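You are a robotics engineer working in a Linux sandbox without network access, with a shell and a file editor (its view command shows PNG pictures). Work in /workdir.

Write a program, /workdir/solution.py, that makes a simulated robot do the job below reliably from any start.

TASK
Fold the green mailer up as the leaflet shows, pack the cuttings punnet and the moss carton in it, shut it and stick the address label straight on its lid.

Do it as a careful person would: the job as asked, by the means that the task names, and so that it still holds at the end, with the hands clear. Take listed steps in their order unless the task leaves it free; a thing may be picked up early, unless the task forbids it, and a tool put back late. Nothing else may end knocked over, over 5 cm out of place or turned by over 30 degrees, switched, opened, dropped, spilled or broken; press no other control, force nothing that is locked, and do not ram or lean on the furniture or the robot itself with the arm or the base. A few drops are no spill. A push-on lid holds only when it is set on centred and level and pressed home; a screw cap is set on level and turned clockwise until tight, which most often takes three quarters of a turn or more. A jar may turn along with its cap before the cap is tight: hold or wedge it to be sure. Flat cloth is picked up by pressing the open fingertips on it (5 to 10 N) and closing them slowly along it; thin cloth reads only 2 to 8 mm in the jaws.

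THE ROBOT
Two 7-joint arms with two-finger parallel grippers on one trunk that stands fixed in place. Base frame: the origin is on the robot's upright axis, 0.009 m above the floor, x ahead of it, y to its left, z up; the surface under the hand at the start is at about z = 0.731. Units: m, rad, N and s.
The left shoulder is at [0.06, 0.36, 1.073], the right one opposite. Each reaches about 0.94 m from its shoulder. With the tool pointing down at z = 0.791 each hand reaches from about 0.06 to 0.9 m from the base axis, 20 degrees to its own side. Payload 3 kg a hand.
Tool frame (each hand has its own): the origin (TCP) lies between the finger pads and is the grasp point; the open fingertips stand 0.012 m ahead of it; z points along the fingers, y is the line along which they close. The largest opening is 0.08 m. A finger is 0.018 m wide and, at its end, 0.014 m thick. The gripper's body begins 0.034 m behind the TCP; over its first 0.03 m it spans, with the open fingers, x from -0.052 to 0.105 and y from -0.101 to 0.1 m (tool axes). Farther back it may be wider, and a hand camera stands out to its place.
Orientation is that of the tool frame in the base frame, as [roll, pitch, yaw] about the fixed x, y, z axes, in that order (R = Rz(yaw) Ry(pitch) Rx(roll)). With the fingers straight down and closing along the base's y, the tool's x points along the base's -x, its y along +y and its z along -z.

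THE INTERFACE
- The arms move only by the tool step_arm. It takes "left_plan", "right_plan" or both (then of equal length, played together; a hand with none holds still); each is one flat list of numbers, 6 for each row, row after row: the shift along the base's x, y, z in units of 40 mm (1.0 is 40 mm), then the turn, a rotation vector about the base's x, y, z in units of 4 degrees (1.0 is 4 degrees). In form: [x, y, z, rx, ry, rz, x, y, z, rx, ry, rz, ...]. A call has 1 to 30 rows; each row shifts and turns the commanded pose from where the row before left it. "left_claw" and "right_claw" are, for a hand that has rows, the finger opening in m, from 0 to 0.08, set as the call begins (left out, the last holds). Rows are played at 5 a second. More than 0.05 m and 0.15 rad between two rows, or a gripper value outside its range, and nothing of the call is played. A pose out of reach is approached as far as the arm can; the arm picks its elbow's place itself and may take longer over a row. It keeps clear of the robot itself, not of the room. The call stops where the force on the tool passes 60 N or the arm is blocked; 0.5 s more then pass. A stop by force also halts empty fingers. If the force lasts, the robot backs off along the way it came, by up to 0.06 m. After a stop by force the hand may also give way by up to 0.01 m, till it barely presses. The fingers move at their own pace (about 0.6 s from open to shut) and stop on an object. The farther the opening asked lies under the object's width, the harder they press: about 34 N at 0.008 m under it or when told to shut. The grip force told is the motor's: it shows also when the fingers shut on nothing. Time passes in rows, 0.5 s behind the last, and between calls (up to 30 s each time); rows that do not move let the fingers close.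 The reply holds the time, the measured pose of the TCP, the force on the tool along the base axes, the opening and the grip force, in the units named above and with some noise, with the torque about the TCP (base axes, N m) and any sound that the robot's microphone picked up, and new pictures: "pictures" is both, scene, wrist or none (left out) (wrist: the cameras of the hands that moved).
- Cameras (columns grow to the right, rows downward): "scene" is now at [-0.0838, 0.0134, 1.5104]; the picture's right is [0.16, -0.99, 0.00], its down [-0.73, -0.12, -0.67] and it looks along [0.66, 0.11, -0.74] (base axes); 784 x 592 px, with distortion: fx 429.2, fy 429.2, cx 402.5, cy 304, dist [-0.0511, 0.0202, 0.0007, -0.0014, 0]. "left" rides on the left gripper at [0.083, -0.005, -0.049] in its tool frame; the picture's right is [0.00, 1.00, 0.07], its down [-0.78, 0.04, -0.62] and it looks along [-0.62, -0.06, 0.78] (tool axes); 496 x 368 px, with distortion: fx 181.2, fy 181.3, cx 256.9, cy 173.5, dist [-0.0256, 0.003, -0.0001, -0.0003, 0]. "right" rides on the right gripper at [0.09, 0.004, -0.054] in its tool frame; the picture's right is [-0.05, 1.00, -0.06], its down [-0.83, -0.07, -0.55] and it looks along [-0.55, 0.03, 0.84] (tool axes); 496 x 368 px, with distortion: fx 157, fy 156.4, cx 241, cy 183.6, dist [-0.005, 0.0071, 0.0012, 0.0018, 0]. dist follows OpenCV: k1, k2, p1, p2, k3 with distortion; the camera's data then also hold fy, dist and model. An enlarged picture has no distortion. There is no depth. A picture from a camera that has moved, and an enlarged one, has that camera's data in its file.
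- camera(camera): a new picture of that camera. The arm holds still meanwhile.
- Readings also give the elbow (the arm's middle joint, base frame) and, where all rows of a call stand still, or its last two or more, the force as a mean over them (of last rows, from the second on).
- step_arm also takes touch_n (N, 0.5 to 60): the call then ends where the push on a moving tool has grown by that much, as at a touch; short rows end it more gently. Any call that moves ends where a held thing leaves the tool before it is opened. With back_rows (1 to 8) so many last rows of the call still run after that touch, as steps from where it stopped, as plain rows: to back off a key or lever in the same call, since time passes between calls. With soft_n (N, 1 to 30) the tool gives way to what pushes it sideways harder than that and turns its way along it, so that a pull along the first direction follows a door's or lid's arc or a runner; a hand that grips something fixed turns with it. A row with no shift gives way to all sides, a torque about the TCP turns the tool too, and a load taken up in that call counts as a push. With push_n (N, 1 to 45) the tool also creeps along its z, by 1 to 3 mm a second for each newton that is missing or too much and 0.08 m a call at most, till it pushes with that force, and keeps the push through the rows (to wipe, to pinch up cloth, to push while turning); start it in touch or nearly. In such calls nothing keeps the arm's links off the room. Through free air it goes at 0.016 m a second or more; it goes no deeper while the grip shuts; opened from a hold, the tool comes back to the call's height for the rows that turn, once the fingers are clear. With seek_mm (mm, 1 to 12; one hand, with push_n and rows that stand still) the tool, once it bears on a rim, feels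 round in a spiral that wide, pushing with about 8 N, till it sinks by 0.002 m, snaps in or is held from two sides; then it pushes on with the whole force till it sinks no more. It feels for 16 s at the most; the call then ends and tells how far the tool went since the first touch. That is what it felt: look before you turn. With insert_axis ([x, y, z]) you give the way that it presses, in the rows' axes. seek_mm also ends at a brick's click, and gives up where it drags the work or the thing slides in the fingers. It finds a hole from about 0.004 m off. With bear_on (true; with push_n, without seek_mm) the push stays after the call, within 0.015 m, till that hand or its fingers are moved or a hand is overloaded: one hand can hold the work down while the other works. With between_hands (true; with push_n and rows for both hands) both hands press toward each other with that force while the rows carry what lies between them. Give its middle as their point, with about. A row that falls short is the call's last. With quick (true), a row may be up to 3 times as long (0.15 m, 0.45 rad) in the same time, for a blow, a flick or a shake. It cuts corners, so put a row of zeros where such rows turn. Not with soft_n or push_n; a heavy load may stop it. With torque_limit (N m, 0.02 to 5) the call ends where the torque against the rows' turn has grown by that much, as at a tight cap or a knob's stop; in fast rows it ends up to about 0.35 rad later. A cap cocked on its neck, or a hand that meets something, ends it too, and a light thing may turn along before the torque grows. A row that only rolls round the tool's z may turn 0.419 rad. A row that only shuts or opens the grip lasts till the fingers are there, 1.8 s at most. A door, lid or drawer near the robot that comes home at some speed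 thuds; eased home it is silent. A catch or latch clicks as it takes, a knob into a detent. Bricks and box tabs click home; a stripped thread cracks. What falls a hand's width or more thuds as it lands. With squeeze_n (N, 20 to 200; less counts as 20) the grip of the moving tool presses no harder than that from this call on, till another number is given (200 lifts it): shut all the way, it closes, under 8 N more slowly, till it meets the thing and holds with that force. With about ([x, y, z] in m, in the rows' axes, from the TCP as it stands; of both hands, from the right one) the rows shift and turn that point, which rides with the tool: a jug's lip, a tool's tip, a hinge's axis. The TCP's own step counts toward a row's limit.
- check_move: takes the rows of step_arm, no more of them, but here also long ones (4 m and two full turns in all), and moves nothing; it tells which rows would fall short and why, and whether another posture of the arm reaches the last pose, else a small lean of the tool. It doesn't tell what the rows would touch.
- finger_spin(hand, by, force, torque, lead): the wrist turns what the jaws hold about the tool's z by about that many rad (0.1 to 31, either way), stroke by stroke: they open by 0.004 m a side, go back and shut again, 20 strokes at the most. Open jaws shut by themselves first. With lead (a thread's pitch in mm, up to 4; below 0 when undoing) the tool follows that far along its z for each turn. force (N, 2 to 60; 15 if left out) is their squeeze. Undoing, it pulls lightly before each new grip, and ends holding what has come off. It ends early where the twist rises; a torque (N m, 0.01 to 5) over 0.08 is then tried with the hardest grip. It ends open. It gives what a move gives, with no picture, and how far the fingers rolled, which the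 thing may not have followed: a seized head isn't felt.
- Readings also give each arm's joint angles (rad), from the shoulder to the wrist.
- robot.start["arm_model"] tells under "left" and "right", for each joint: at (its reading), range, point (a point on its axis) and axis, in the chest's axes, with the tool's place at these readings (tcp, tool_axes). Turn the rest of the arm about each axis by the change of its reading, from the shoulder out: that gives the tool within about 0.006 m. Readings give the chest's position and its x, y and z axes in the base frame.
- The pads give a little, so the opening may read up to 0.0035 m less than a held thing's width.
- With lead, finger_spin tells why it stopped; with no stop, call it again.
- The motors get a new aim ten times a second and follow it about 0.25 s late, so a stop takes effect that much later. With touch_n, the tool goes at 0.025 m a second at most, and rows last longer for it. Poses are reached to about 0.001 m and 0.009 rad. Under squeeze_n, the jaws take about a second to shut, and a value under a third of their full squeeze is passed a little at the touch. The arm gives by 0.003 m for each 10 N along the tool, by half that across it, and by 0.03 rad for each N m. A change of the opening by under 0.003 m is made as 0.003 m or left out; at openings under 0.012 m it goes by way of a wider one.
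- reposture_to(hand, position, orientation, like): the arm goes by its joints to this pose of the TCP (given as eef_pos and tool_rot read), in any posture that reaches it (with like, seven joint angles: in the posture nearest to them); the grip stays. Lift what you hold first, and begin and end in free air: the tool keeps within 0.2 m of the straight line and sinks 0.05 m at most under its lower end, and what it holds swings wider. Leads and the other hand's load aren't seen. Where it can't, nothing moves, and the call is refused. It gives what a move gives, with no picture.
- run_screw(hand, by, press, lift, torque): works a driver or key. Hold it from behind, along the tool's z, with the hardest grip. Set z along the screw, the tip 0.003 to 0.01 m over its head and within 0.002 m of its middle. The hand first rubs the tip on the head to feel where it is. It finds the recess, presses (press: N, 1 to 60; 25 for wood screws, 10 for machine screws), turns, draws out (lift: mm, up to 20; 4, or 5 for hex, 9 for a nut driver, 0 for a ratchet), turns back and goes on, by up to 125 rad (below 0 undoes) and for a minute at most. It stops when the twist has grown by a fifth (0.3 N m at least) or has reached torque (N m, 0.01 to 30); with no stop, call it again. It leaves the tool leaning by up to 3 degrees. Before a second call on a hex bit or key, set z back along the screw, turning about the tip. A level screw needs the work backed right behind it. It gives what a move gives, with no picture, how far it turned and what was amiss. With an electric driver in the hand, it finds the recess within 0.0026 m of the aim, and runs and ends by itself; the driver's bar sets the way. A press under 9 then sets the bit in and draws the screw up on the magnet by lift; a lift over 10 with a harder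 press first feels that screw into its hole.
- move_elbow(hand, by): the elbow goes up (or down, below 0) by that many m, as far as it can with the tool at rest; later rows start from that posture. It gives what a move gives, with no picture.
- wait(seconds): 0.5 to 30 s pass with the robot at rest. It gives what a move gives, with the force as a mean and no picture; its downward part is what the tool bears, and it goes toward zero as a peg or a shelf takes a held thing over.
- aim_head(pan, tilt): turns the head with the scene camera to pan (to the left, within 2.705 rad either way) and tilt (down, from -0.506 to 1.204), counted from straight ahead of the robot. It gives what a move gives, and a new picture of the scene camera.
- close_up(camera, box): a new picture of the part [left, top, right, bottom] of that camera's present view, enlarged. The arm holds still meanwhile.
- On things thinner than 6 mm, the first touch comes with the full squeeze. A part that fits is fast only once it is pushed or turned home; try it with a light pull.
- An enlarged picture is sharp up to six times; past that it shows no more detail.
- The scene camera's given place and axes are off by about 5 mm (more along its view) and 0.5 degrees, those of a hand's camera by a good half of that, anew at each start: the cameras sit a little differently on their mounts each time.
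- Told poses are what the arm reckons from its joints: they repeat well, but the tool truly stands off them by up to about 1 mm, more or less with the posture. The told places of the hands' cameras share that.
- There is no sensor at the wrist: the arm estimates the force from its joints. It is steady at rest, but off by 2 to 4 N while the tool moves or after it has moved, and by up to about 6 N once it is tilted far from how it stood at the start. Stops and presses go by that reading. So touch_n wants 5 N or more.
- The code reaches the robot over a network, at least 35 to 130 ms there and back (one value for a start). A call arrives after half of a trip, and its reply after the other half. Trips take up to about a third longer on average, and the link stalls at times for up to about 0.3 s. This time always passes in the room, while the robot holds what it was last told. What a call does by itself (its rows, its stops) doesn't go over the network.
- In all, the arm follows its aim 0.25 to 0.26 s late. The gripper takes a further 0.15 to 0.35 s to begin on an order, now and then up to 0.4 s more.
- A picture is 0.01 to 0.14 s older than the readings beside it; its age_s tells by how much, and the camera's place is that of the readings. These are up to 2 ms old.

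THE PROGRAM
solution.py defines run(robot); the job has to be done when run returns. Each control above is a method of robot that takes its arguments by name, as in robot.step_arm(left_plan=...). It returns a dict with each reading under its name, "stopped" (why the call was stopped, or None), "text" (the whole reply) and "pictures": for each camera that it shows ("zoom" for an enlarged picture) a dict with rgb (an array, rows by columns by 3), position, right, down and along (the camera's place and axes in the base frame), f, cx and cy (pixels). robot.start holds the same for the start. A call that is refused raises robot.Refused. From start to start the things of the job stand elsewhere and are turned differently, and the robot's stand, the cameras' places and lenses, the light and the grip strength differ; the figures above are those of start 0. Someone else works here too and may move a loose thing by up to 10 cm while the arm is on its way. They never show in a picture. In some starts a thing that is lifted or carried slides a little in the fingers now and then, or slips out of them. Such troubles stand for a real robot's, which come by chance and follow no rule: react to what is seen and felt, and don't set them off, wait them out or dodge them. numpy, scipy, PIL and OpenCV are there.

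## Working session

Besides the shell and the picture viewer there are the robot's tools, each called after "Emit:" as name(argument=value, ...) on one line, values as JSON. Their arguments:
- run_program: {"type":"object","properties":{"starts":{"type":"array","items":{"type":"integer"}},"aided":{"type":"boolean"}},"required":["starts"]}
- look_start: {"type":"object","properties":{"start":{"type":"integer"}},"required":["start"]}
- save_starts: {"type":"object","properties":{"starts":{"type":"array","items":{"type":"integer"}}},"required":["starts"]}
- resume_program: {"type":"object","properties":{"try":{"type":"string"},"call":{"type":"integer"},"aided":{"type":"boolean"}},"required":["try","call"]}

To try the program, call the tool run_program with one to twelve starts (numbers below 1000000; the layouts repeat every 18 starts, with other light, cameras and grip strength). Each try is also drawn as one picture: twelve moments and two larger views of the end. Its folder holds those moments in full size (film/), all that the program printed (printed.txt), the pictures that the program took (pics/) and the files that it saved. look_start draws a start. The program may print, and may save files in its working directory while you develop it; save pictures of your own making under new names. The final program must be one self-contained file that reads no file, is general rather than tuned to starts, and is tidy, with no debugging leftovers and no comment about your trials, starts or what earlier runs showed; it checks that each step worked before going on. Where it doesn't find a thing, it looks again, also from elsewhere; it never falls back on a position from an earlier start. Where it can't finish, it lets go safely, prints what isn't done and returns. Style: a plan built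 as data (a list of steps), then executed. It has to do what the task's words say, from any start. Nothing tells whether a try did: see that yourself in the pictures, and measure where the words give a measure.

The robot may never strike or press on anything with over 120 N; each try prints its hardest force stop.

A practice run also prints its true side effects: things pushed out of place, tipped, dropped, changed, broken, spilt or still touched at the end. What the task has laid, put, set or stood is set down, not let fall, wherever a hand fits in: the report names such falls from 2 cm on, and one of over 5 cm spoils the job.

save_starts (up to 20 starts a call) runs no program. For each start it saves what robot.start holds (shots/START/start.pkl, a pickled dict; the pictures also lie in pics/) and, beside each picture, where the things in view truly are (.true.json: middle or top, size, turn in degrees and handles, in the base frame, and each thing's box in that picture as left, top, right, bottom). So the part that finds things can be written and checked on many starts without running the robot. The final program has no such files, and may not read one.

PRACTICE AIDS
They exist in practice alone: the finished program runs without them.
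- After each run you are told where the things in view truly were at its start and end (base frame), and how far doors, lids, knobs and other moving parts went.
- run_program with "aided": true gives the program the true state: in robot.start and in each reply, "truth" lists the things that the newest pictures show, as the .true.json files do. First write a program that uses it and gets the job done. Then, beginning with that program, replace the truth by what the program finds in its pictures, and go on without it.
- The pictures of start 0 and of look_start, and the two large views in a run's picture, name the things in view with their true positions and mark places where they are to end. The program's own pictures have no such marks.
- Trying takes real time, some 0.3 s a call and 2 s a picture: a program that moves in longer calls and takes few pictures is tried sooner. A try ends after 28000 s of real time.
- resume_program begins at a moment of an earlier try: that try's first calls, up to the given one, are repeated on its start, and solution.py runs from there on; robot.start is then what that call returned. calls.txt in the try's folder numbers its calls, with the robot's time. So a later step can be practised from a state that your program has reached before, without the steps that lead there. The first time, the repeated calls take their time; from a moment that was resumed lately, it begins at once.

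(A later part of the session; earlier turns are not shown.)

```bash
cd /workdir && ls && wc -l src/*
```

```text
build.sh
dev
final.py
joints.txt
mont.py
pics
runs
shots
solution.py
src
src_v1
start0
  212 src/a_motion.py
  318 src/b_vision.py
   79 src/c_bench.py
  331 src/d_job.py
  205 src/dev.py
  645 src/e_steps.py
   79 src/f_plan.py
    0 src/x_test.py
 1869 total
```

```bash
cd /workdir && cat src/e_steps.py
```

```text
# ---------------------------------------------------------------- holding the mailer

def sideways(hand, lean=78):
    """Axes of a hand that points at the mailer's end almost level, its camera on top."""
    return tool(outward(hand) + 180, lean_x=SIDE[hand] * lean)


def hold_panel(job, hand, y):
    """Presses a flat panel onto the table with a hand that leans back, out of the other one's way."""
    touching = job.box.pose(SIDE[hand] * 34, y, CARD + 5.5, turn('z', -SIDE[hand] * 18) @ tool(FRONT, lean_y=38))
    job.arms.go(hand, raised(touching, 40))
    job.arms.go(hand, raised(touching, 6), speed=STEADY)
    job.arms.go(hand, raised(touching, -8), speed=SLOW)


def hold_base(job, hand):
    job.park(hand, FRONT, jaws=64)
    hold_panel(job, hand, 15)


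def hold_back_wall(job, hand):
    hold_panel(job, hand, 78)


def hold_flap(job, hand):
    """Presses the flat side flap on this hand's side onto the table."""
    job.park(hand, jaws=70)
    touching = job.box.pose(SIDE[hand] * 166, 0, CARD + 3.6, tool(outward(hand), lean_x=SIDE[hand] * 24))
    job.arms.go(hand, raised(touching, 100), raised(touching, 60))
    job.arms.go(hand, raised(touching, 6), speed=STEADY)
    job.arms.go(hand, raised(touching, -10), speed=SLOW)


def hold_front(job, hand):
    """Takes the front wall between the fingers, which sets it upright and the mailer square to the hand."""
    arms, side = job.arms, SIDE[hand]
    job.park(OTHER[hand], FRONT)
    job.park(hand, jaws=44)
    job.look()
    pose = job.box.pose(side * 42, -HALF_DEPTH, 50, tool(outward(hand), side * 45))
    wide = shifted(pose, job.box.axes @ [0, -8, 0])
    arms.go(hand, raised(backed(wide, 40), 50), backed(wide, 40))
    arms.go(hand, wide, speed=STEADY)
    arms.go(hand, pose, speed=SLOW, jaws=16)
    if not 1 < arms.grip(hand, 0) < 6:
        raise Trouble('the front wall is not between the fingers')


def face_end(job, hand):
    """Measures the box from both ends, then turns this hand toward its end."""
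    job.park(OTHER[hand])
    job.park(hand)
    job.look({'lid': (-70, 90)} if job.mishaps else None)
    job.park(hand, FRONT - SIDE[hand] * 30)


def shove(job, hand, distance):
    """Pushes the box along by its side wall with both fingertips, which also sets it square to the hand."""
    def at(x, z):
        return job.box.pose(SIDE[hand] * x, -8, z, sideways(hand))

    job.arms.go(hand, at(113, 89), at(113, 59), jaws=54)
    job.box = job.box.moved(-SIDE[hand] * distance)
    job.arms.go(hand, at(91.5, 59), speed=STEADY / 2)
    job.arms.go(hand, at(97, 59), at(97, 81), speed=STEADY)


def hold_end(job, hand, x=83):
    """Pushes the finished side wall to a known place, then presses on its narrow top."""
    face_end(job, hand)
    shove(job, hand, 5)
    touching = job.box.pose(SIDE[hand] * x, -8, 75, sideways(hand))
    job.arms.go(hand, raised(touching, 6), speed=STEADY)
    job.arms.go(hand, raised(touching, -8), speed=SLOW)


def hold_brink(job, hand):
    """Presses on the outer edge of the side wall's top, which holds less firmly but is clear of the wing's way."""
    hold_end(job, hand, 85.5)


def put_back(job, hand):
    """Slides the mailer back to the folding place under an eased hold, and gives up the hold if the fingers have slipped."""
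    now = job.arms.aim[hand]
    if astray(job.box, job.station) > 12:
        goal = job.station.pose(*job.box.local(now[0]), job.box.axes.T @ now[1])
        job.arms.go(hand, raised(now, 6), raised(goal, 6), speed=STEADY / 2)
        job.arms.go(hand, goal, speed=SLOW)
        job.box = job.station
        job.look()
        if astray(job.box, job.station) > 10:
            job.take_hold()


def recover(job, how, hand):
    """Finds the half-folded mailer again after a mishap, and fetches it if it is far from the folding place."""
    job.park('left')
    job.look(dict.fromkeys(WAY, (0, 100)))
    if astray(job.box, job.station) > 30:
        how, hand = (how, hand) if how is hold_front else (hold_flap, 'left')
        job.take_hold(how, hand)
        put_back(job, hand)
        job.take_hold()


# ---------------------------------------------------------------- folding

LID_HINGE = vec(52.5, 64.5)
SETTLING = 10
SHUT = 80
WAY = {'front wall': -1, 'back wall': 1}
UNLATCHED = [(0, 0, 0), (25, 0, 0), (50, 0, 0), (50, 56, 37)]
LID_STATES = [{'lid': lid, 'tuck flap': flap} for lid, flap in ((90, 90), (68, 100), (52, 60))]


def pusher(job, hand, x, corner, way, below, lean, aside):
    """Pose of a shut hand whose side lies against a card's edge (y, z) from the front (-1) or from behind (+1)."""
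    camera, half = (0, FINGER) if hand == 'right' else (FRONT, 9)
    if hand == 'right':
        aside = max(aside, 20 * job.stretch(hand))
    out, z = half * heading(-lean) - below * heading(90 - lean)
    return job.box.pose(x, corner[0] + way * out, corner[1] + z, tool(camera, aside, way * lean))


def wall_point(way, angle, reach):
    """The point (y, z) on the outer face of the front (-1) or back (+1) wall that lies this far from its hinge."""
    return (vec(HALF_DEPTH, CARD / 2) + reach * heading(angle) + CARD / 2 * heading(angle - 90)) * [way, 1]


def scoop(job, hand, wall, angle):
    """Lifts the overhanging front edge with the side of the fingers, so that the mailer bends at this wall's crease."""
    arms, hinge = job.arms, vec(-WAY[wall] * HALF_DEPTH, 0)
    edge = wall_point(1, job.angles['front wall'], WALL) - hinge
    first = azimuth(edge)

    def at(bend, overlap):
        corner = ((np.linalg.norm(edge) - overlap) * heading(bend) + hinge) * [-1, 1]
        return pusher(job, hand, 67, corner, -1, 15, 15 + corner[1] / 20, 8 if wall == 'back wall' else 0)

    arms.go(hand, raised(at(first, -14), 110), at(first, -14))
    arms.go(hand, *[at(bend, 5) for bend in sweep(first, angle)], speed=STEADY)
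    arms.wait(4)
    arms.go(hand, *[at(bend, 5) for bend in sweep(angle, first + 20, 10)], at(first + 15, -20), speed=2 * STEADY)
    arms.go(hand, raised(arms.aim[hand], 50))


def crease_walls(job, hand):
    """Gives the front and the back wall a first bend, so that a finger can get under them."""
    walls = dict.fromkeys(WAY, (0, 55))
    job.park(hand, jaws=0)
    job.look(walls)
    if job.angles['front wall'] < 25:
        scoop(job, hand, 'front wall', 75)
        job.look(walls)
        job.check('front wall', 25)
    if job.angles['back wall'] < 15:
        job.take_hold(hold_back_wall, OTHER[hand])
        job.look(walls)
        scoop(job, hand, 'back wall', 77)
    # Once it is let go, the lid's weight tips the mailer back, which takes the flaps a little away from the edge.
    job.take_hold()
    job.box = job.box.moved(0, 8)
    job.park(OTHER[hand], FRONT, jaws=0)
    job.take_hold(hold_flap, hand)
    job.look(walls)
    job.check('back wall', 15)


def raise_wall(job, hand, wall):
    """Folds the creased wall well over and holds it there, so that it springs back to nearly upright."""
    arms, way = job.arms, WAY[wall]
    length, x, leans, aside = (WALL + LID + TUCK, -20, (0, 15), -20) if way > 0 else (WALL, 45, (15, 0), 0)

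    def at(angle, reach, below):
        lean = np.interp(angle, [45, 100], leans)
        if angle > 90 - lean:
            reach, below = reach - below, 0
        return pusher(job, hand, x, wall_point(way, angle, reach), way, below, lean, np.interp(angle, [45, 100], [0, aside]))

    job.park(hand, FRONT if way > 0 else None, jaws=0)
    job.look({wall: (0, 100)})
    job.check(wall, 15)
    rest = job.angles[wall]
    beside = at(min(rest, 50), length + 14, 15)
    arms.go(hand, raised(beside, 90), beside)
    arms.go(hand, *[at(a, length - np.interp(a, [min(rest, 50), 70], [4, 1]), 15) for a in sweep(min(rest, 50), 126)],
            at(126, 52, 0), speed=2 * STEADY)
    arms.go(hand, at(132, 52, 0), at(140, 52, 0), at(150, 52, 0), speed=SLOW)
    arms.wait(SETTLING)
    arms.go(hand, at(126, 52, 0), *[at(a, length, 15) for a in sweep(122, 66, 10)], speed=2 * STEADY)
    arms.go(hand, raised(arms.aim[hand], 60))
    job.park(hand)
    job.look({wall: (20, 100)})
    job.check(wall, 68)


def fold_ears(job, hand):
    """Takes each ear at this end round, low down so that its wall stays up, then holds both in till they settle."""
    arms, side, ears = job.arms, SIDE[hand], (hand + ' front ear', hand + ' back ear')

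    def at(x, y):
        lean = np.interp(x, [86, 119], [55, 44])
        return job.box.pose(side * x, y, np.interp(x, [86, 119, 130, 146], [23, 13, 13, 18]), sideways(hand, lean))

    def take_round(way, offset):
        """The finger's side that pushes the ear lies so far inward of the fingertips' middle."""
        arc = (128, 38), (119, 25), (110, 17), (102, 14)
        arms.go(hand, *[at(x, way * (y + offset)) for x, y in arc], speed=STEADY / 2)
        arms.wait(5)
        arms.go(hand, at(146, way * 20), speed=2 * STEADY)

    job.park(hand, FRONT - side * 30, jaws=80)
    job.look()
    arms.go(hand, raised(at(150, 30), 70), at(146, 40))
    arms.go(hand, at(128, 40), speed=STEADY)
    arms.grip(hand, 26)
    take_round(1, -13)
    arms.go(hand, *[at(146, -82)] * 3, jaws=0)
    arms.go(hand, at(130, -82), speed=STEADY)
    take_round(-1, FINGER)
    arms.go(hand, *[at(146, 0)] * 4, jaws=80)
    arms.go(hand, at(116, 0), speed=STEADY)
    arms.grip(hand, 52)
    arms.go(hand, at(86, 0), at(61, 0), speed=STEADY / 2)
    arms.wait(SETTLING)
    arms.go(hand, at(86, 0), at(100, 0), speed=STEADY / 2)
    arms.go(hand, at(146, 0), raised(at(150, 0), 70))
    job.look(dict.fromkeys(ears, (0, 110)))
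    for ear in ears:
        job.check(ear, 70)


def right_back_wall(job, hand):
    """Nudges the back wall forward, since a crease stays where it was last pushed to."""
    arms = job.arms

    def at(angle):
        return pusher(job, hand, -20, wall_point(1, angle, WALL + LID + TUCK), 1, 20, 0, 0)

    job.park(hand, FRONT, jaws=0)
    arms.go(hand, raised(arms.aim[hand], 110), raised(at(58), 90), at(58))
    arms.go(hand, *map(at, sweep(58, 94)), *map(at, sweep(94, 76)), speed=2 * STEADY)
    arms.go(hand, raised(at(76), 60))
    job.angles['back wall'] = 86


def roll_side(job, hand):
    """Raises the side wall at this end and rolls its inner half over the ears till its tab clicks into the base."""
    arms, side, holder = job.arms, SIDE[hand], OTHER[hand]
    creases = [hand + ' ' + crease for crease in ('outer wall', 'wall top', 'inner wall')]
    apart = job.stretch('right') * {'left': 5, 'right': -12}[hand]

    def latched():
        if 'click' in arms.heard:
            job.angles.update(dict.fromkeys([*creases, *WAY], 90))
            job.loose = 'lid', 'tuck flap'
        return job.angles[creases[2]] == 90

    def at(corner, lean, offset, skew=0):
        """The pose in which the point of the fingertips that lies so far inward of their middle is at (x, z)."""
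        x, z = corner + offset * heading(-lean)
        return job.box.pose(side * x, -20 - skew / 2, z, tool(FRONT - side * skew, side * lean, apart))

    def lifting(angle, overlap):
        lean = np.interp(angle, [0, 30], [10, 20])
        edge = vec(HALF_LENGTH, 0) + (SIDE_FLAP - overlap) * heading(angle)
        corner = edge - np.interp(angle, [0, 90], [14, 20]) * heading(90 - lean)
        return at(np.maximum(corner, [0, 6.5]), lean, FINGER, np.interp(angle, [40, 80], [15, 0]))

    def propping(angle):
        return at(vec(HALF_LENGTH + 2, 0) + (68 - angle / 5) * heading(angle), 54 - angle / 4, -47 / 2)

    def rolling(angle, rock=0):
        hinge = vec(HALF_LENGTH, WALL + CARD / 2) + 7 * heading(90 + angle / 2)
        corner = hinge + np.interp(angle, [120, 160], [37, 33]) * heading(90 + angle) + CARD / 2 * heading(angle)
        lean = np.interp(angle, [100, 160], [20, 0]) + rock
        jaws = (HALF_LENGTH + CARD / 2 - corner[0]) / heading(lean)[0] if angle > 90 else 47
        return at(corner, lean, jaws / 2 + np.interp(angle, [20, 70], [FINGER, 0])), jaws

    if latched():
        return
    job.look({'front wall': (85, 95)}, [dict(zip(creases, bends)) for bends in UNLATCHED])
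    if job.angles[creases[1]] < 15:
        # Tilting the mailer a little lifts the flat flap's end enough for a finger to get under it.
        pivot, tilt = job.box.world([-side * HALF_LENGTH, 0, 0]), spin(job.box.axes @ [0, -side * 4.5, 0])
        flat = arms.aim[holder]
        arms.go(holder, (pivot + tilt @ (flat[0] - pivot), tilt @ flat[1]), speed=SLOW)
        arms.go(hand, raised(lifting(9, -14), 60), jaws=0)
        arms.go(hand, lifting(9, -14), speed=STEADY)
        arms.go(hand, *[lifting(a, 4) for a in sweep(9, 30)], speed=STEADY)
        arms.move({hand: [lifting(a, 4) for a in sweep(33, 100)], holder: [flat]}, STEADY)
        arms.go(hand, rolling(10)[0], jaws=47)
        arms.go(hand, *[rolling(a)[0] for a in sweep(10, 94)], speed=STEADY / 2)
    else:
        arms.go(hand, raised(backed(propping(38), 30), 80), backed(propping(38), 30), jaws=47)
        arms.go(hand, *map(propping, sweep(38, 90)), speed=STEADY)
    arms.go(hand, rolling(100)[0], speed=STEADY / 2)
    for angle in (120, 135, 150):
        pose, jaws = rolling(angle)
        arms.go(hand, pose, pose, speed=STEADY, jaws=jaws)
    arms.go(hand, *[rolling(165)[0]] * 4, jaws=0)
    if arms.opening(hand) > 30:
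        raise Trouble('the wall does not fold between the fingers')
    pose, _ = rolling(180)
    for rock in (8, 9, 10, 11, 12, 12, 12, 12):
        # Rocking the grip lifts the tab over the floor; in a light grip the fingers' roots then press it into its slot.
        arms.go(hand, *[rolling(180, rock * part)[0] for part in (0, 0, 0.5, 1, 0.5, 0)], jaws=0)
        if arms.opening(hand) < 11:
            arms.grip(hand, 7)
            arms.go(hand, raised(pose, -10), raised(pose, -10), speed=SLOW)
        if latched():
            break
    arms.grip(hand, 30)
    arms.go(hand, raised(pose, 55), speed=2 * STEADY)
    arms.grip(hand, 0)
    arms.go(hand, raised(pose, 42), speed=STEADY)
    arms.go(hand, raised(pose, 27), speed=SLOW, touch_n=15)
    arms.go(hand, raised(pose, 70))
    if not latched():
        raise Trouble('the tab did not click')


def fold_wing(job, hand):
    """Pushes the wing round with one finger and squeezes it against the lid till its crease settles."""
    arms, side, wing = job.arms, SIDE[hand], hand + ' lid wing'

    def at(angle):
        reach = 44 if angle <= 90 else 44 - FINGER
        x, y = vec(WING_HINGE, LID_HINGE[0] + 2) + reach * heading(-angle) + CARD / 2 * heading(90 - angle)
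        jaws = 52 if angle < 120 else LID_HINGE[0] + 2 + CARD / 2 - y
        axes = sideways(hand, np.interp(angle, [45, 120], [68, 78]))
        return job.box.pose(side * (x + 2), y + jaws / 2 + (FINGER if angle <= 90 else 0), 100, axes), jaws

    job.park(hand, FRONT - side * 30, jaws=52)
    job.look()
    behind = shifted(at(0)[0], job.box.axes @ [0, 14, 0])
    arms.go(hand, backed(behind, 90), backed(behind, 30))
    arms.go(hand, behind, speed=2 * STEADY)
    arms.go(hand, *[at(a)[0] for a in (*sweep(0, 90), *sweep(91, 119))], speed=STEADY / 2)
    for angle in (135, 150, 165, 140, 119):
        pose, jaws = at(angle)
        arms.go(hand, pose, pose, speed=STEADY, jaws=jaws)
        if angle > 160:
            arms.wait(SETTLING)
    arms.go(hand, backed(pose, 50), speed=STEADY)
    job.look({wing: (0, 120)})
    job.check(wing, 80)


def draw_near(job, hand):
    """Pushes the box along the table's edge to the packing place."""
    distance = job.box.local(job.packing.origin)[0] - 10
    if distance > 10:
        face_end(job, hand)
        shove(job, hand, distance)


def flap_point(lid, flap, reach):
    """The point (y, z) of the tuck flap this far from its crease; both angles count forward from straight up."""
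    return LID_HINGE + LID * heading(90 + lid) + reach * heading(90 + lid + flap)


def open_lid(job, hand):
    """Takes the lid far back by its tuck flap, which creases the flap and makes room for packing."""
    arms = job.arms

    def at(part):
        lid, flap = rest + part * ((-90, 115) - rest)
        point = flap_point(lid, flap, 38)
        return job.box.pose(SIDE[hand] * 20, *point, tool(outward(hand), SIDE[hand] * 20, -lid - flap))

    job.park(hand, jaws=80)
    job.look()
    rest = vec(job.angles['lid'] + job.angles['back wall'] - 90, job.angles['tuck flap'])
    arms.go(hand, raised(arms.aim[hand], 100), backed(at(0), 45))
    arms.go(hand, at(0), speed=STEADY)
    if not 1 < arms.grip(hand, 0) < 6:
        raise Trouble('the tuck flap is not between the fingers')
    arms.go(hand, *map(at, np.linspace(0, 1, 16)), speed=STEADY)
    arms.wait(SETTLING)
    arms.go(hand, *map(at, np.linspace(1, 0.6, 7)), speed=STEADY)
    job.angles.update({'lid': -54, 'tuck flap': 68})
    arms.grip(hand, 40)
    arms.go(hand, backed(arms.aim[hand], 45))
    job.park(hand)
    job.look({'lid': (-70, 0), 'tuck flap': (0, 90)})
    job.check('lid', -90, -35)


def lift_lid(job, hand):
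    """Pushes a lid that has sprung half open back up by the edge of its tuck flap."""
    def at(lid, reach=TUCK - 4):
        return pusher(job, hand, SIDE[hand] * 20, flap_point(lid, 62, reach), -1, 20, 15, 20)

    job.park(hand, jaws=0)
    job.arms.go(hand, raised(at(56, TUCK + 18), 80), at(56, TUCK + 18))
    job.arms.go(hand, *map(at, sweep(56, -50)), speed=STEADY)
    job.arms.wait(SETTLING)
    job.arms.go(hand, *map(at, sweep(-50, 25)), speed=STEADY)
    job.park(hand)
    job.look({'lid': (-50, 90)})


def shut_lid(job, hand):
    """Brings the lid over by its tuck flap, which the front finger curls inside the front wall, and presses it home."""
    arms, jaws = job.arms, 55

    def at(corner, lean, offset):
        """The pose in which the point of the fingertips that lies so far in front of their middle is at (y, z)."""
        y, z = corner + offset * heading(lean) + 3 * heading(90 + lean)
        far = job.stretch(hand) * np.interp(y, [70, 150], [0, 1])
        return job.box.pose(SIDE[hand] * (8 + 12 * far), y, z, tool(outward(hand), SIDE[hand] * (20 + 12 * far), -lean))

    def curling(lid):
        flap = np.interp(lid, [max(rest, -30), 40], [62, 112])
        outer = FINGER if lid + flap < 90 else 0
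        corner = flap_point(lid, flap, 31 + outer) + CARD / 2 * heading(lid + flap)
        return at(corner, np.interp(lid, [-50, -30], [25, 15]), jaws / 2 + outer)

    job.take_hold(hold_brink, OTHER[hand])
    if job.angles['lid'] > 15:
        lift_lid(job, hand)
    rest = min(job.angles['lid'] - 5, 15)
    behind = shifted(curling(rest), job.box.axes @ [0, 12, 0])
    arms.go(hand, raised(arms.aim[hand], 80), shifted(behind, job.box.axes @ [90, 0, 30]), jaws=jaws)
    arms.go(hand, behind, speed=2 * STEADY)
    arms.go(hand, *map(curling, sweep(rest, 30, 4)), speed=STEADY)
    if arms.go(hand, *map(curling, sweep(30, 64, 4)), speed=STEADY / 3, touch_n=25):
        raise Trouble('the lid is caught on something')
    for opening, corner in ((jaws, (12, 78)), (63, (10.5, 77)), (71, (8.5, 75))):
        arms.go(hand, at(vec(*corner), 0, -opening / 2), speed=SLOW, jaws=opening)
    job.take_hold()
    home = at(vec(6, WALL + CARD), 0, -opening / 2)
    arms.go(hand, home, raised(home, -6), speed=SLOW)
    arms.wait(SETTLING)
    arms.go(hand, raised(home, 14), speed=SLOW)
    job.park(hand)
    job.look({'lid': (30, 90)}, LID_STATES)
    job.check('lid', SHUT)


# ---------------------------------------------------------------- packing and labelling

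DEEPEST = 22
SLACK = {'punnet': 4, 'carton': 7}
LABEL_PLACE = vec(22, 0, WALL + CARD)
PEELING, PINNING = tool(180, lean_y=-57), turn('z', 45) @ tool(0, 30)
PINNING_ROOM = rim(oblong(0, 121, 0, 122))


def release(job, hand):
    """Lets go of what the hand has set down; if it clings to a finger, a new grip frees it."""
    arms, eyes, goal, width = job.arms, job.eyes, job.arms.aim[hand], job.arms.opening(hand)
    top = Frame(raised(goal, 6)[0], azimuth(goal[1][:, 0]))
    for _ in range(4):
        arms.grip(hand, width + 10)
        before = eyes.take(hand)
        arms.go(hand, raised(goal, 8), speed=SLOW)
        if not eyes.rode_along(before, eyes.take(hand), top, grid(np.arange(-10, 45), np.arange(-18, 19))):
            break
        arms.go(hand, goal, speed=SLOW)
        arms.grip(hand, 0)
    arms.go(hand, raised(goal, 70), speed=STEADY)


def set_down(job, hand, way, goal):
    """Carries what the hand holds along this way to the goal and leaves it there."""
    job.arms.go(hand, way[0], speed=STEADY, carrying=True)
    job.arms.go(hand, *way[1:], raised(goal, 130), raised(goal, 70), speed=2 * STEADY, carrying=True)
    job.arms.go(hand, raised(goal, 10), speed=STEADY / 2, carrying=True)
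    job.arms.go(hand, goal, speed=SLOW, carrying=True)
    release(job, hand)


def way_to_box(job, name, start, middle):
    """The right hand's poses that take the thing, whose middle lies so far along the hand's x, to above the box's end.

    The way leads low over the table in front of the feeder, and rises where it comes near that.
    """
    bench, feeder = job.bench, job.shapes('feeder')
    load = np.vstack([rim(LOOKS[name].shapes[0][0]) + (middle, 0), OPEN_FINGERS])
    behind = Frame(job.places['feeder'].world([0, 45, 0]), bench.frame.yaw), oblong(-20, 20, 90, 300)
    high, low = bench.clearance([behind] + [(job.box, part) for part in OPEN_BOX]), bench.clearance(feeder)
    end = Frame(job.box.world([170 - middle, 0, 0]), wrapped(job.box.yaw, ROLL_MIDDLE['right']))

    def toll(hand):
        lacks = (15 - high(hand, HAND_BODY), min(20 - low(hand, load), 40) / 6, 50 - bench.inset(hand, [(middle, 0)])[0],
                 (330 - gap(hand, SHOULDER['right'])) / 2)
        return np.maximum(lacks, 0).sum() / 4

    places = route(start, toll, lambda hand: 1.3 * (np.hypot(gap(hand, end), 2 * (hand.yaw - end.yaw)) - 20), 16, 7.9)
    return [*(hand.pose(0, 0, np.interp(low(hand, load), [5, 15], [110, 45]), tool(0)) for hand in (*places, end)),
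            end.pose(0, 0, 150, tool(0))]


def fetch(job, hand, name, seat):
    """Takes the thing by its long sides and sets it down on this seat, or back on the table if the way is barred."""
    arms, height = job.arms, LOOKS[name].height
    room = job.bench.clearance(job.shapes('feeder') + [(job.box, part) for part in OPEN_BOX])
    place = hover(job, name, lambda seen: grasp_frame(room, seen))
    make_room(job, name, flat=False)
    if job.places[name] is not place:
        place = hover(job, name, lambda seen: grasp_frame(room, seen))
    frame = grasp_frame(room, place)
    grasp, middle = frame.pose(0, 0, height - 12, tool(0)), frame.local(place.origin)[0]
    way = way_to_box(job, name, frame, middle)
    arms.go(hand, *arms.flight(hand, raised(grasp, 90)), raised(grasp, 45))
    if arms.go(hand, grasp, speed=STEADY / 2, touch_n=8):
        raise Trouble('the fingers came down on something')
    arms.grip(hand, 0, squeeze_n=20)
    if not 30 < arms.grip(hand, 0) < 52:
        arms.grip(hand, 76)
        raise Trouble('the %s is not between the fingers' % name)
    try:
        set_down(job, hand, way, seat.pose(-middle, 0, max(height - 12, DEEPEST - job.box.local(seat.origin)[2]), tool(0)))
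    except Trouble:
        under = Frame([*arms.aim[hand][0][:2], place.origin[2]], azimuth(arms.aim[hand][1][:, 0]))
        if arms.grip(hand, 0) > 30:
            arms.go(hand, under.pose(0, 0, 150, tool(0)), speed=STEADY, carrying=True)
            set_down(job, hand, arms.flight(hand, raised(grasp, 140)), grasp)
        else:
            job.places[name] = under
        raise
    job.places[name] = seat


def centre(job, hand, top, x, y):
    """Shifts a thing that lies at (x, y) in the frame of its top to x = 0: by its sides if the fingers reach them."""
    arms = job.arms
    first, last = (top.pose(way * x / 2, y, 0, tool(0)) for way in (1, -1))
    by_sides = job.box.local(top.origin)[2] - 11 > DEEPEST
    arms.go(hand, raised(first, 40), raised(first, 8), speed=STEADY, jaws=54 if by_sides else 10)
    if by_sides:
        arms.go(hand, raised(first, -11), speed=SLOW)
        arms.grip(hand, 0, squeeze_n=20)
        arms.grip(hand, 0)
        arms.go(hand, raised(last, -10), speed=SLOW)
        release(job, hand)
    else:
        arms.go(hand, raised(first, -3), raised(last, -3), raised(last, 8), speed=SLOW)
        arms.go(hand, raised(last, 68), speed=STEADY)


def pack(job, hand, name):
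    """Lays the thing on what is in the box already, and sees that it lies in the middle, where the wings pass it."""
    arms = job.arms
    seat = job.box.moved(0, 2, CARD + sum(LOOKS[below].height for below in ITEMS[:ITEMS.index(name)]))
    if gap(job.places[name], seat) > 60:
        fetch(job, hand, name, seat)
    for _ in range(3):
        arms.go(hand, *arms.flight(hand, job.box.pose(-10, -10, 150, tool(0))), jaws=76, squeeze_n=200)
        lying = job.eyes.find(job.eyes.take(hand), name, seat, (35, 30), on_table=False)
        if lying is None:
            job.stand_aside(hand)
            job.search_table(name)
            raise Trouble('the %s is not in the box' % name)
        x, y, _ = seat.local(lying.origin)
        if abs(x) < SLACK[name]:
            break
        centre(job, hand, seat.moved(z=LOOKS[name].height), x, y)
    job.park(hand)
    job.look({'lid': (-75, -30)})


def set_clear(job, hand):
    """Slides the shut box off the edge, to where the left arm is not cramped and the right hand has room behind it."""
    room, outline = job.bench.clearance(job.shapes('feeder')), rim(OPEN_BOX[0])

    def tight(frame):
        return max(12 - room(frame, outline), 5 - job.bench.inset(frame, outline).min())

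    def lacking(frame):
        return max(430 - gap(frame, SHOULDER['left']), 12 - room(frame, PINNING_ROOM), tight(frame))

    def toll(frame):
        return max(0, tight(frame)) + abs(frame.yaw - job.box.yaw)

    for _ in range(5):
        job.park(hand)
        job.look()
        if lacking(job.box) < 3:
            return
        places = route(job.box, toll, lacking, 10, 5)
        slide(job, hand, [place.moved(yaw=outward(hand)) for place in places], WALL + CARD, 3, 60)
        job.box = places[-1]
    raise Trouble('the box does not follow the fingers')


def stick_label(job, hand):
    """Peels the label off its feeder and lays it on the lid; the other hand pins it so that it leaves the fingers."""
    arms, helper = job.arms, OTHER[hand]
    job.park(hand)
    job.look()
    job.stand_aside(helper)
    feeder = job.places['feeder'].moved(z=LOOKS['feeder'].height)
    label = job.eyes.find(job.eyes.close_up(feeder, 130), 'label', feeder, (40, 40), on_table=False)
    if label is None:
        job.search_table('feeder')
        raise Trouble('the label is not where it was seen')
    arms.go(hand, *arms.flight(hand, label.pose(0, -70, 110, tool(180))), label.pose(0, -65, 60, PEELING), jaws=28)
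    arms.go(hand, label.pose(0, -58, 6, PEELING), speed=STEADY)
    arms.go(hand, label.pose(0, -27, 6, PEELING), speed=STEADY / 2)
    arms.grip(hand, 0)
    arms.go(hand, *[label.pose(0, y, z, PEELING) for y, z in ((-32, 12), (-42, 27), (-60, 50))], speed=SLOW)
    lid = job.box.moved(*LABEL_PLACE)
    arms.go(hand, raised(arms.aim[hand], 30), lid.pose(0, -14, 90, PEELING), lid.pose(0, -14, 60, PEELING), speed=2 * STEADY)
    if job.eyes.find(job.eyes.close_up(feeder, 130), 'label', label, (4, 4), on_table=False):
        raise Trouble('the label is still on its feeder')
    job.park(helper, jaws=0)
    arms.go(hand, *[lid.pose(0, y, z, PEELING) for y, z in ((-14, 44), (-16, 35), (-21, 24), (-25, 14))], speed=SLOW)
    pin = lid.pose(-2, 27, 4.5, turn('y', 8 * job.stretch(helper)) @ PINNING)
    arms.go(helper, (lid.world([130, 90, 85]), pin[1]), raised(pin, 36))
    arms.go(helper, raised(pin, 5), speed=STEADY)
    arms.go(helper, raised(pin, -6), speed=SLOW)
    arms.grip(hand, 8)
    arms.go(hand, lid.pose(0, -29, 16, PEELING), lid.pose(0, -50, 16, PEELING), speed=SLOW)
    arms.go(helper, raised(pin, 12), backed(raised(pin, 12), 45), speed=2 * STEADY)
    job.park(helper)
    job.stand_aside(helper)
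    arms.go(hand, lid.pose(0, -40, 50, PEELING), lid.pose(30, 0, 80, tool(180, 35, -25)), lid.pose(0, 20, 90, tool(180)))
    job.park(hand)


def press_label(job, hand):
    """Dabs the label down all over, and sees that it lies straight on a shut lid."""
    def seen():
        job.park(hand, jaws=0)
        job.look()
        lid = job.box.moved(z=LABEL_PLACE[2])
        label = job.eyes.find(job.eyes.close_up(lid, 130), 'label', lid, (70, 40), on_table=False)
        if label is None:
            raise Trouble('the label is not on the lid')
        return label

    arms, label = job.arms, seen()
    arms.go(hand, label.pose(0, 0, 60, tool(outward(hand))))
    for y, x in itertools.product((24, 0, -24), (0, -16, 16)):
        dab = label.pose(x, y, 0, tool(outward(hand)))
        arms.go(hand, raised(dab, 5), speed=STEADY)
        arms.go(hand, raised(dab, -6), raised(dab, 5), speed=SLOW)
    if abs(wrapped(seen().yaw - job.box.yaw)) > 8:
        raise Trouble('the label is not straight')
    job.check('lid', SHUT)
```

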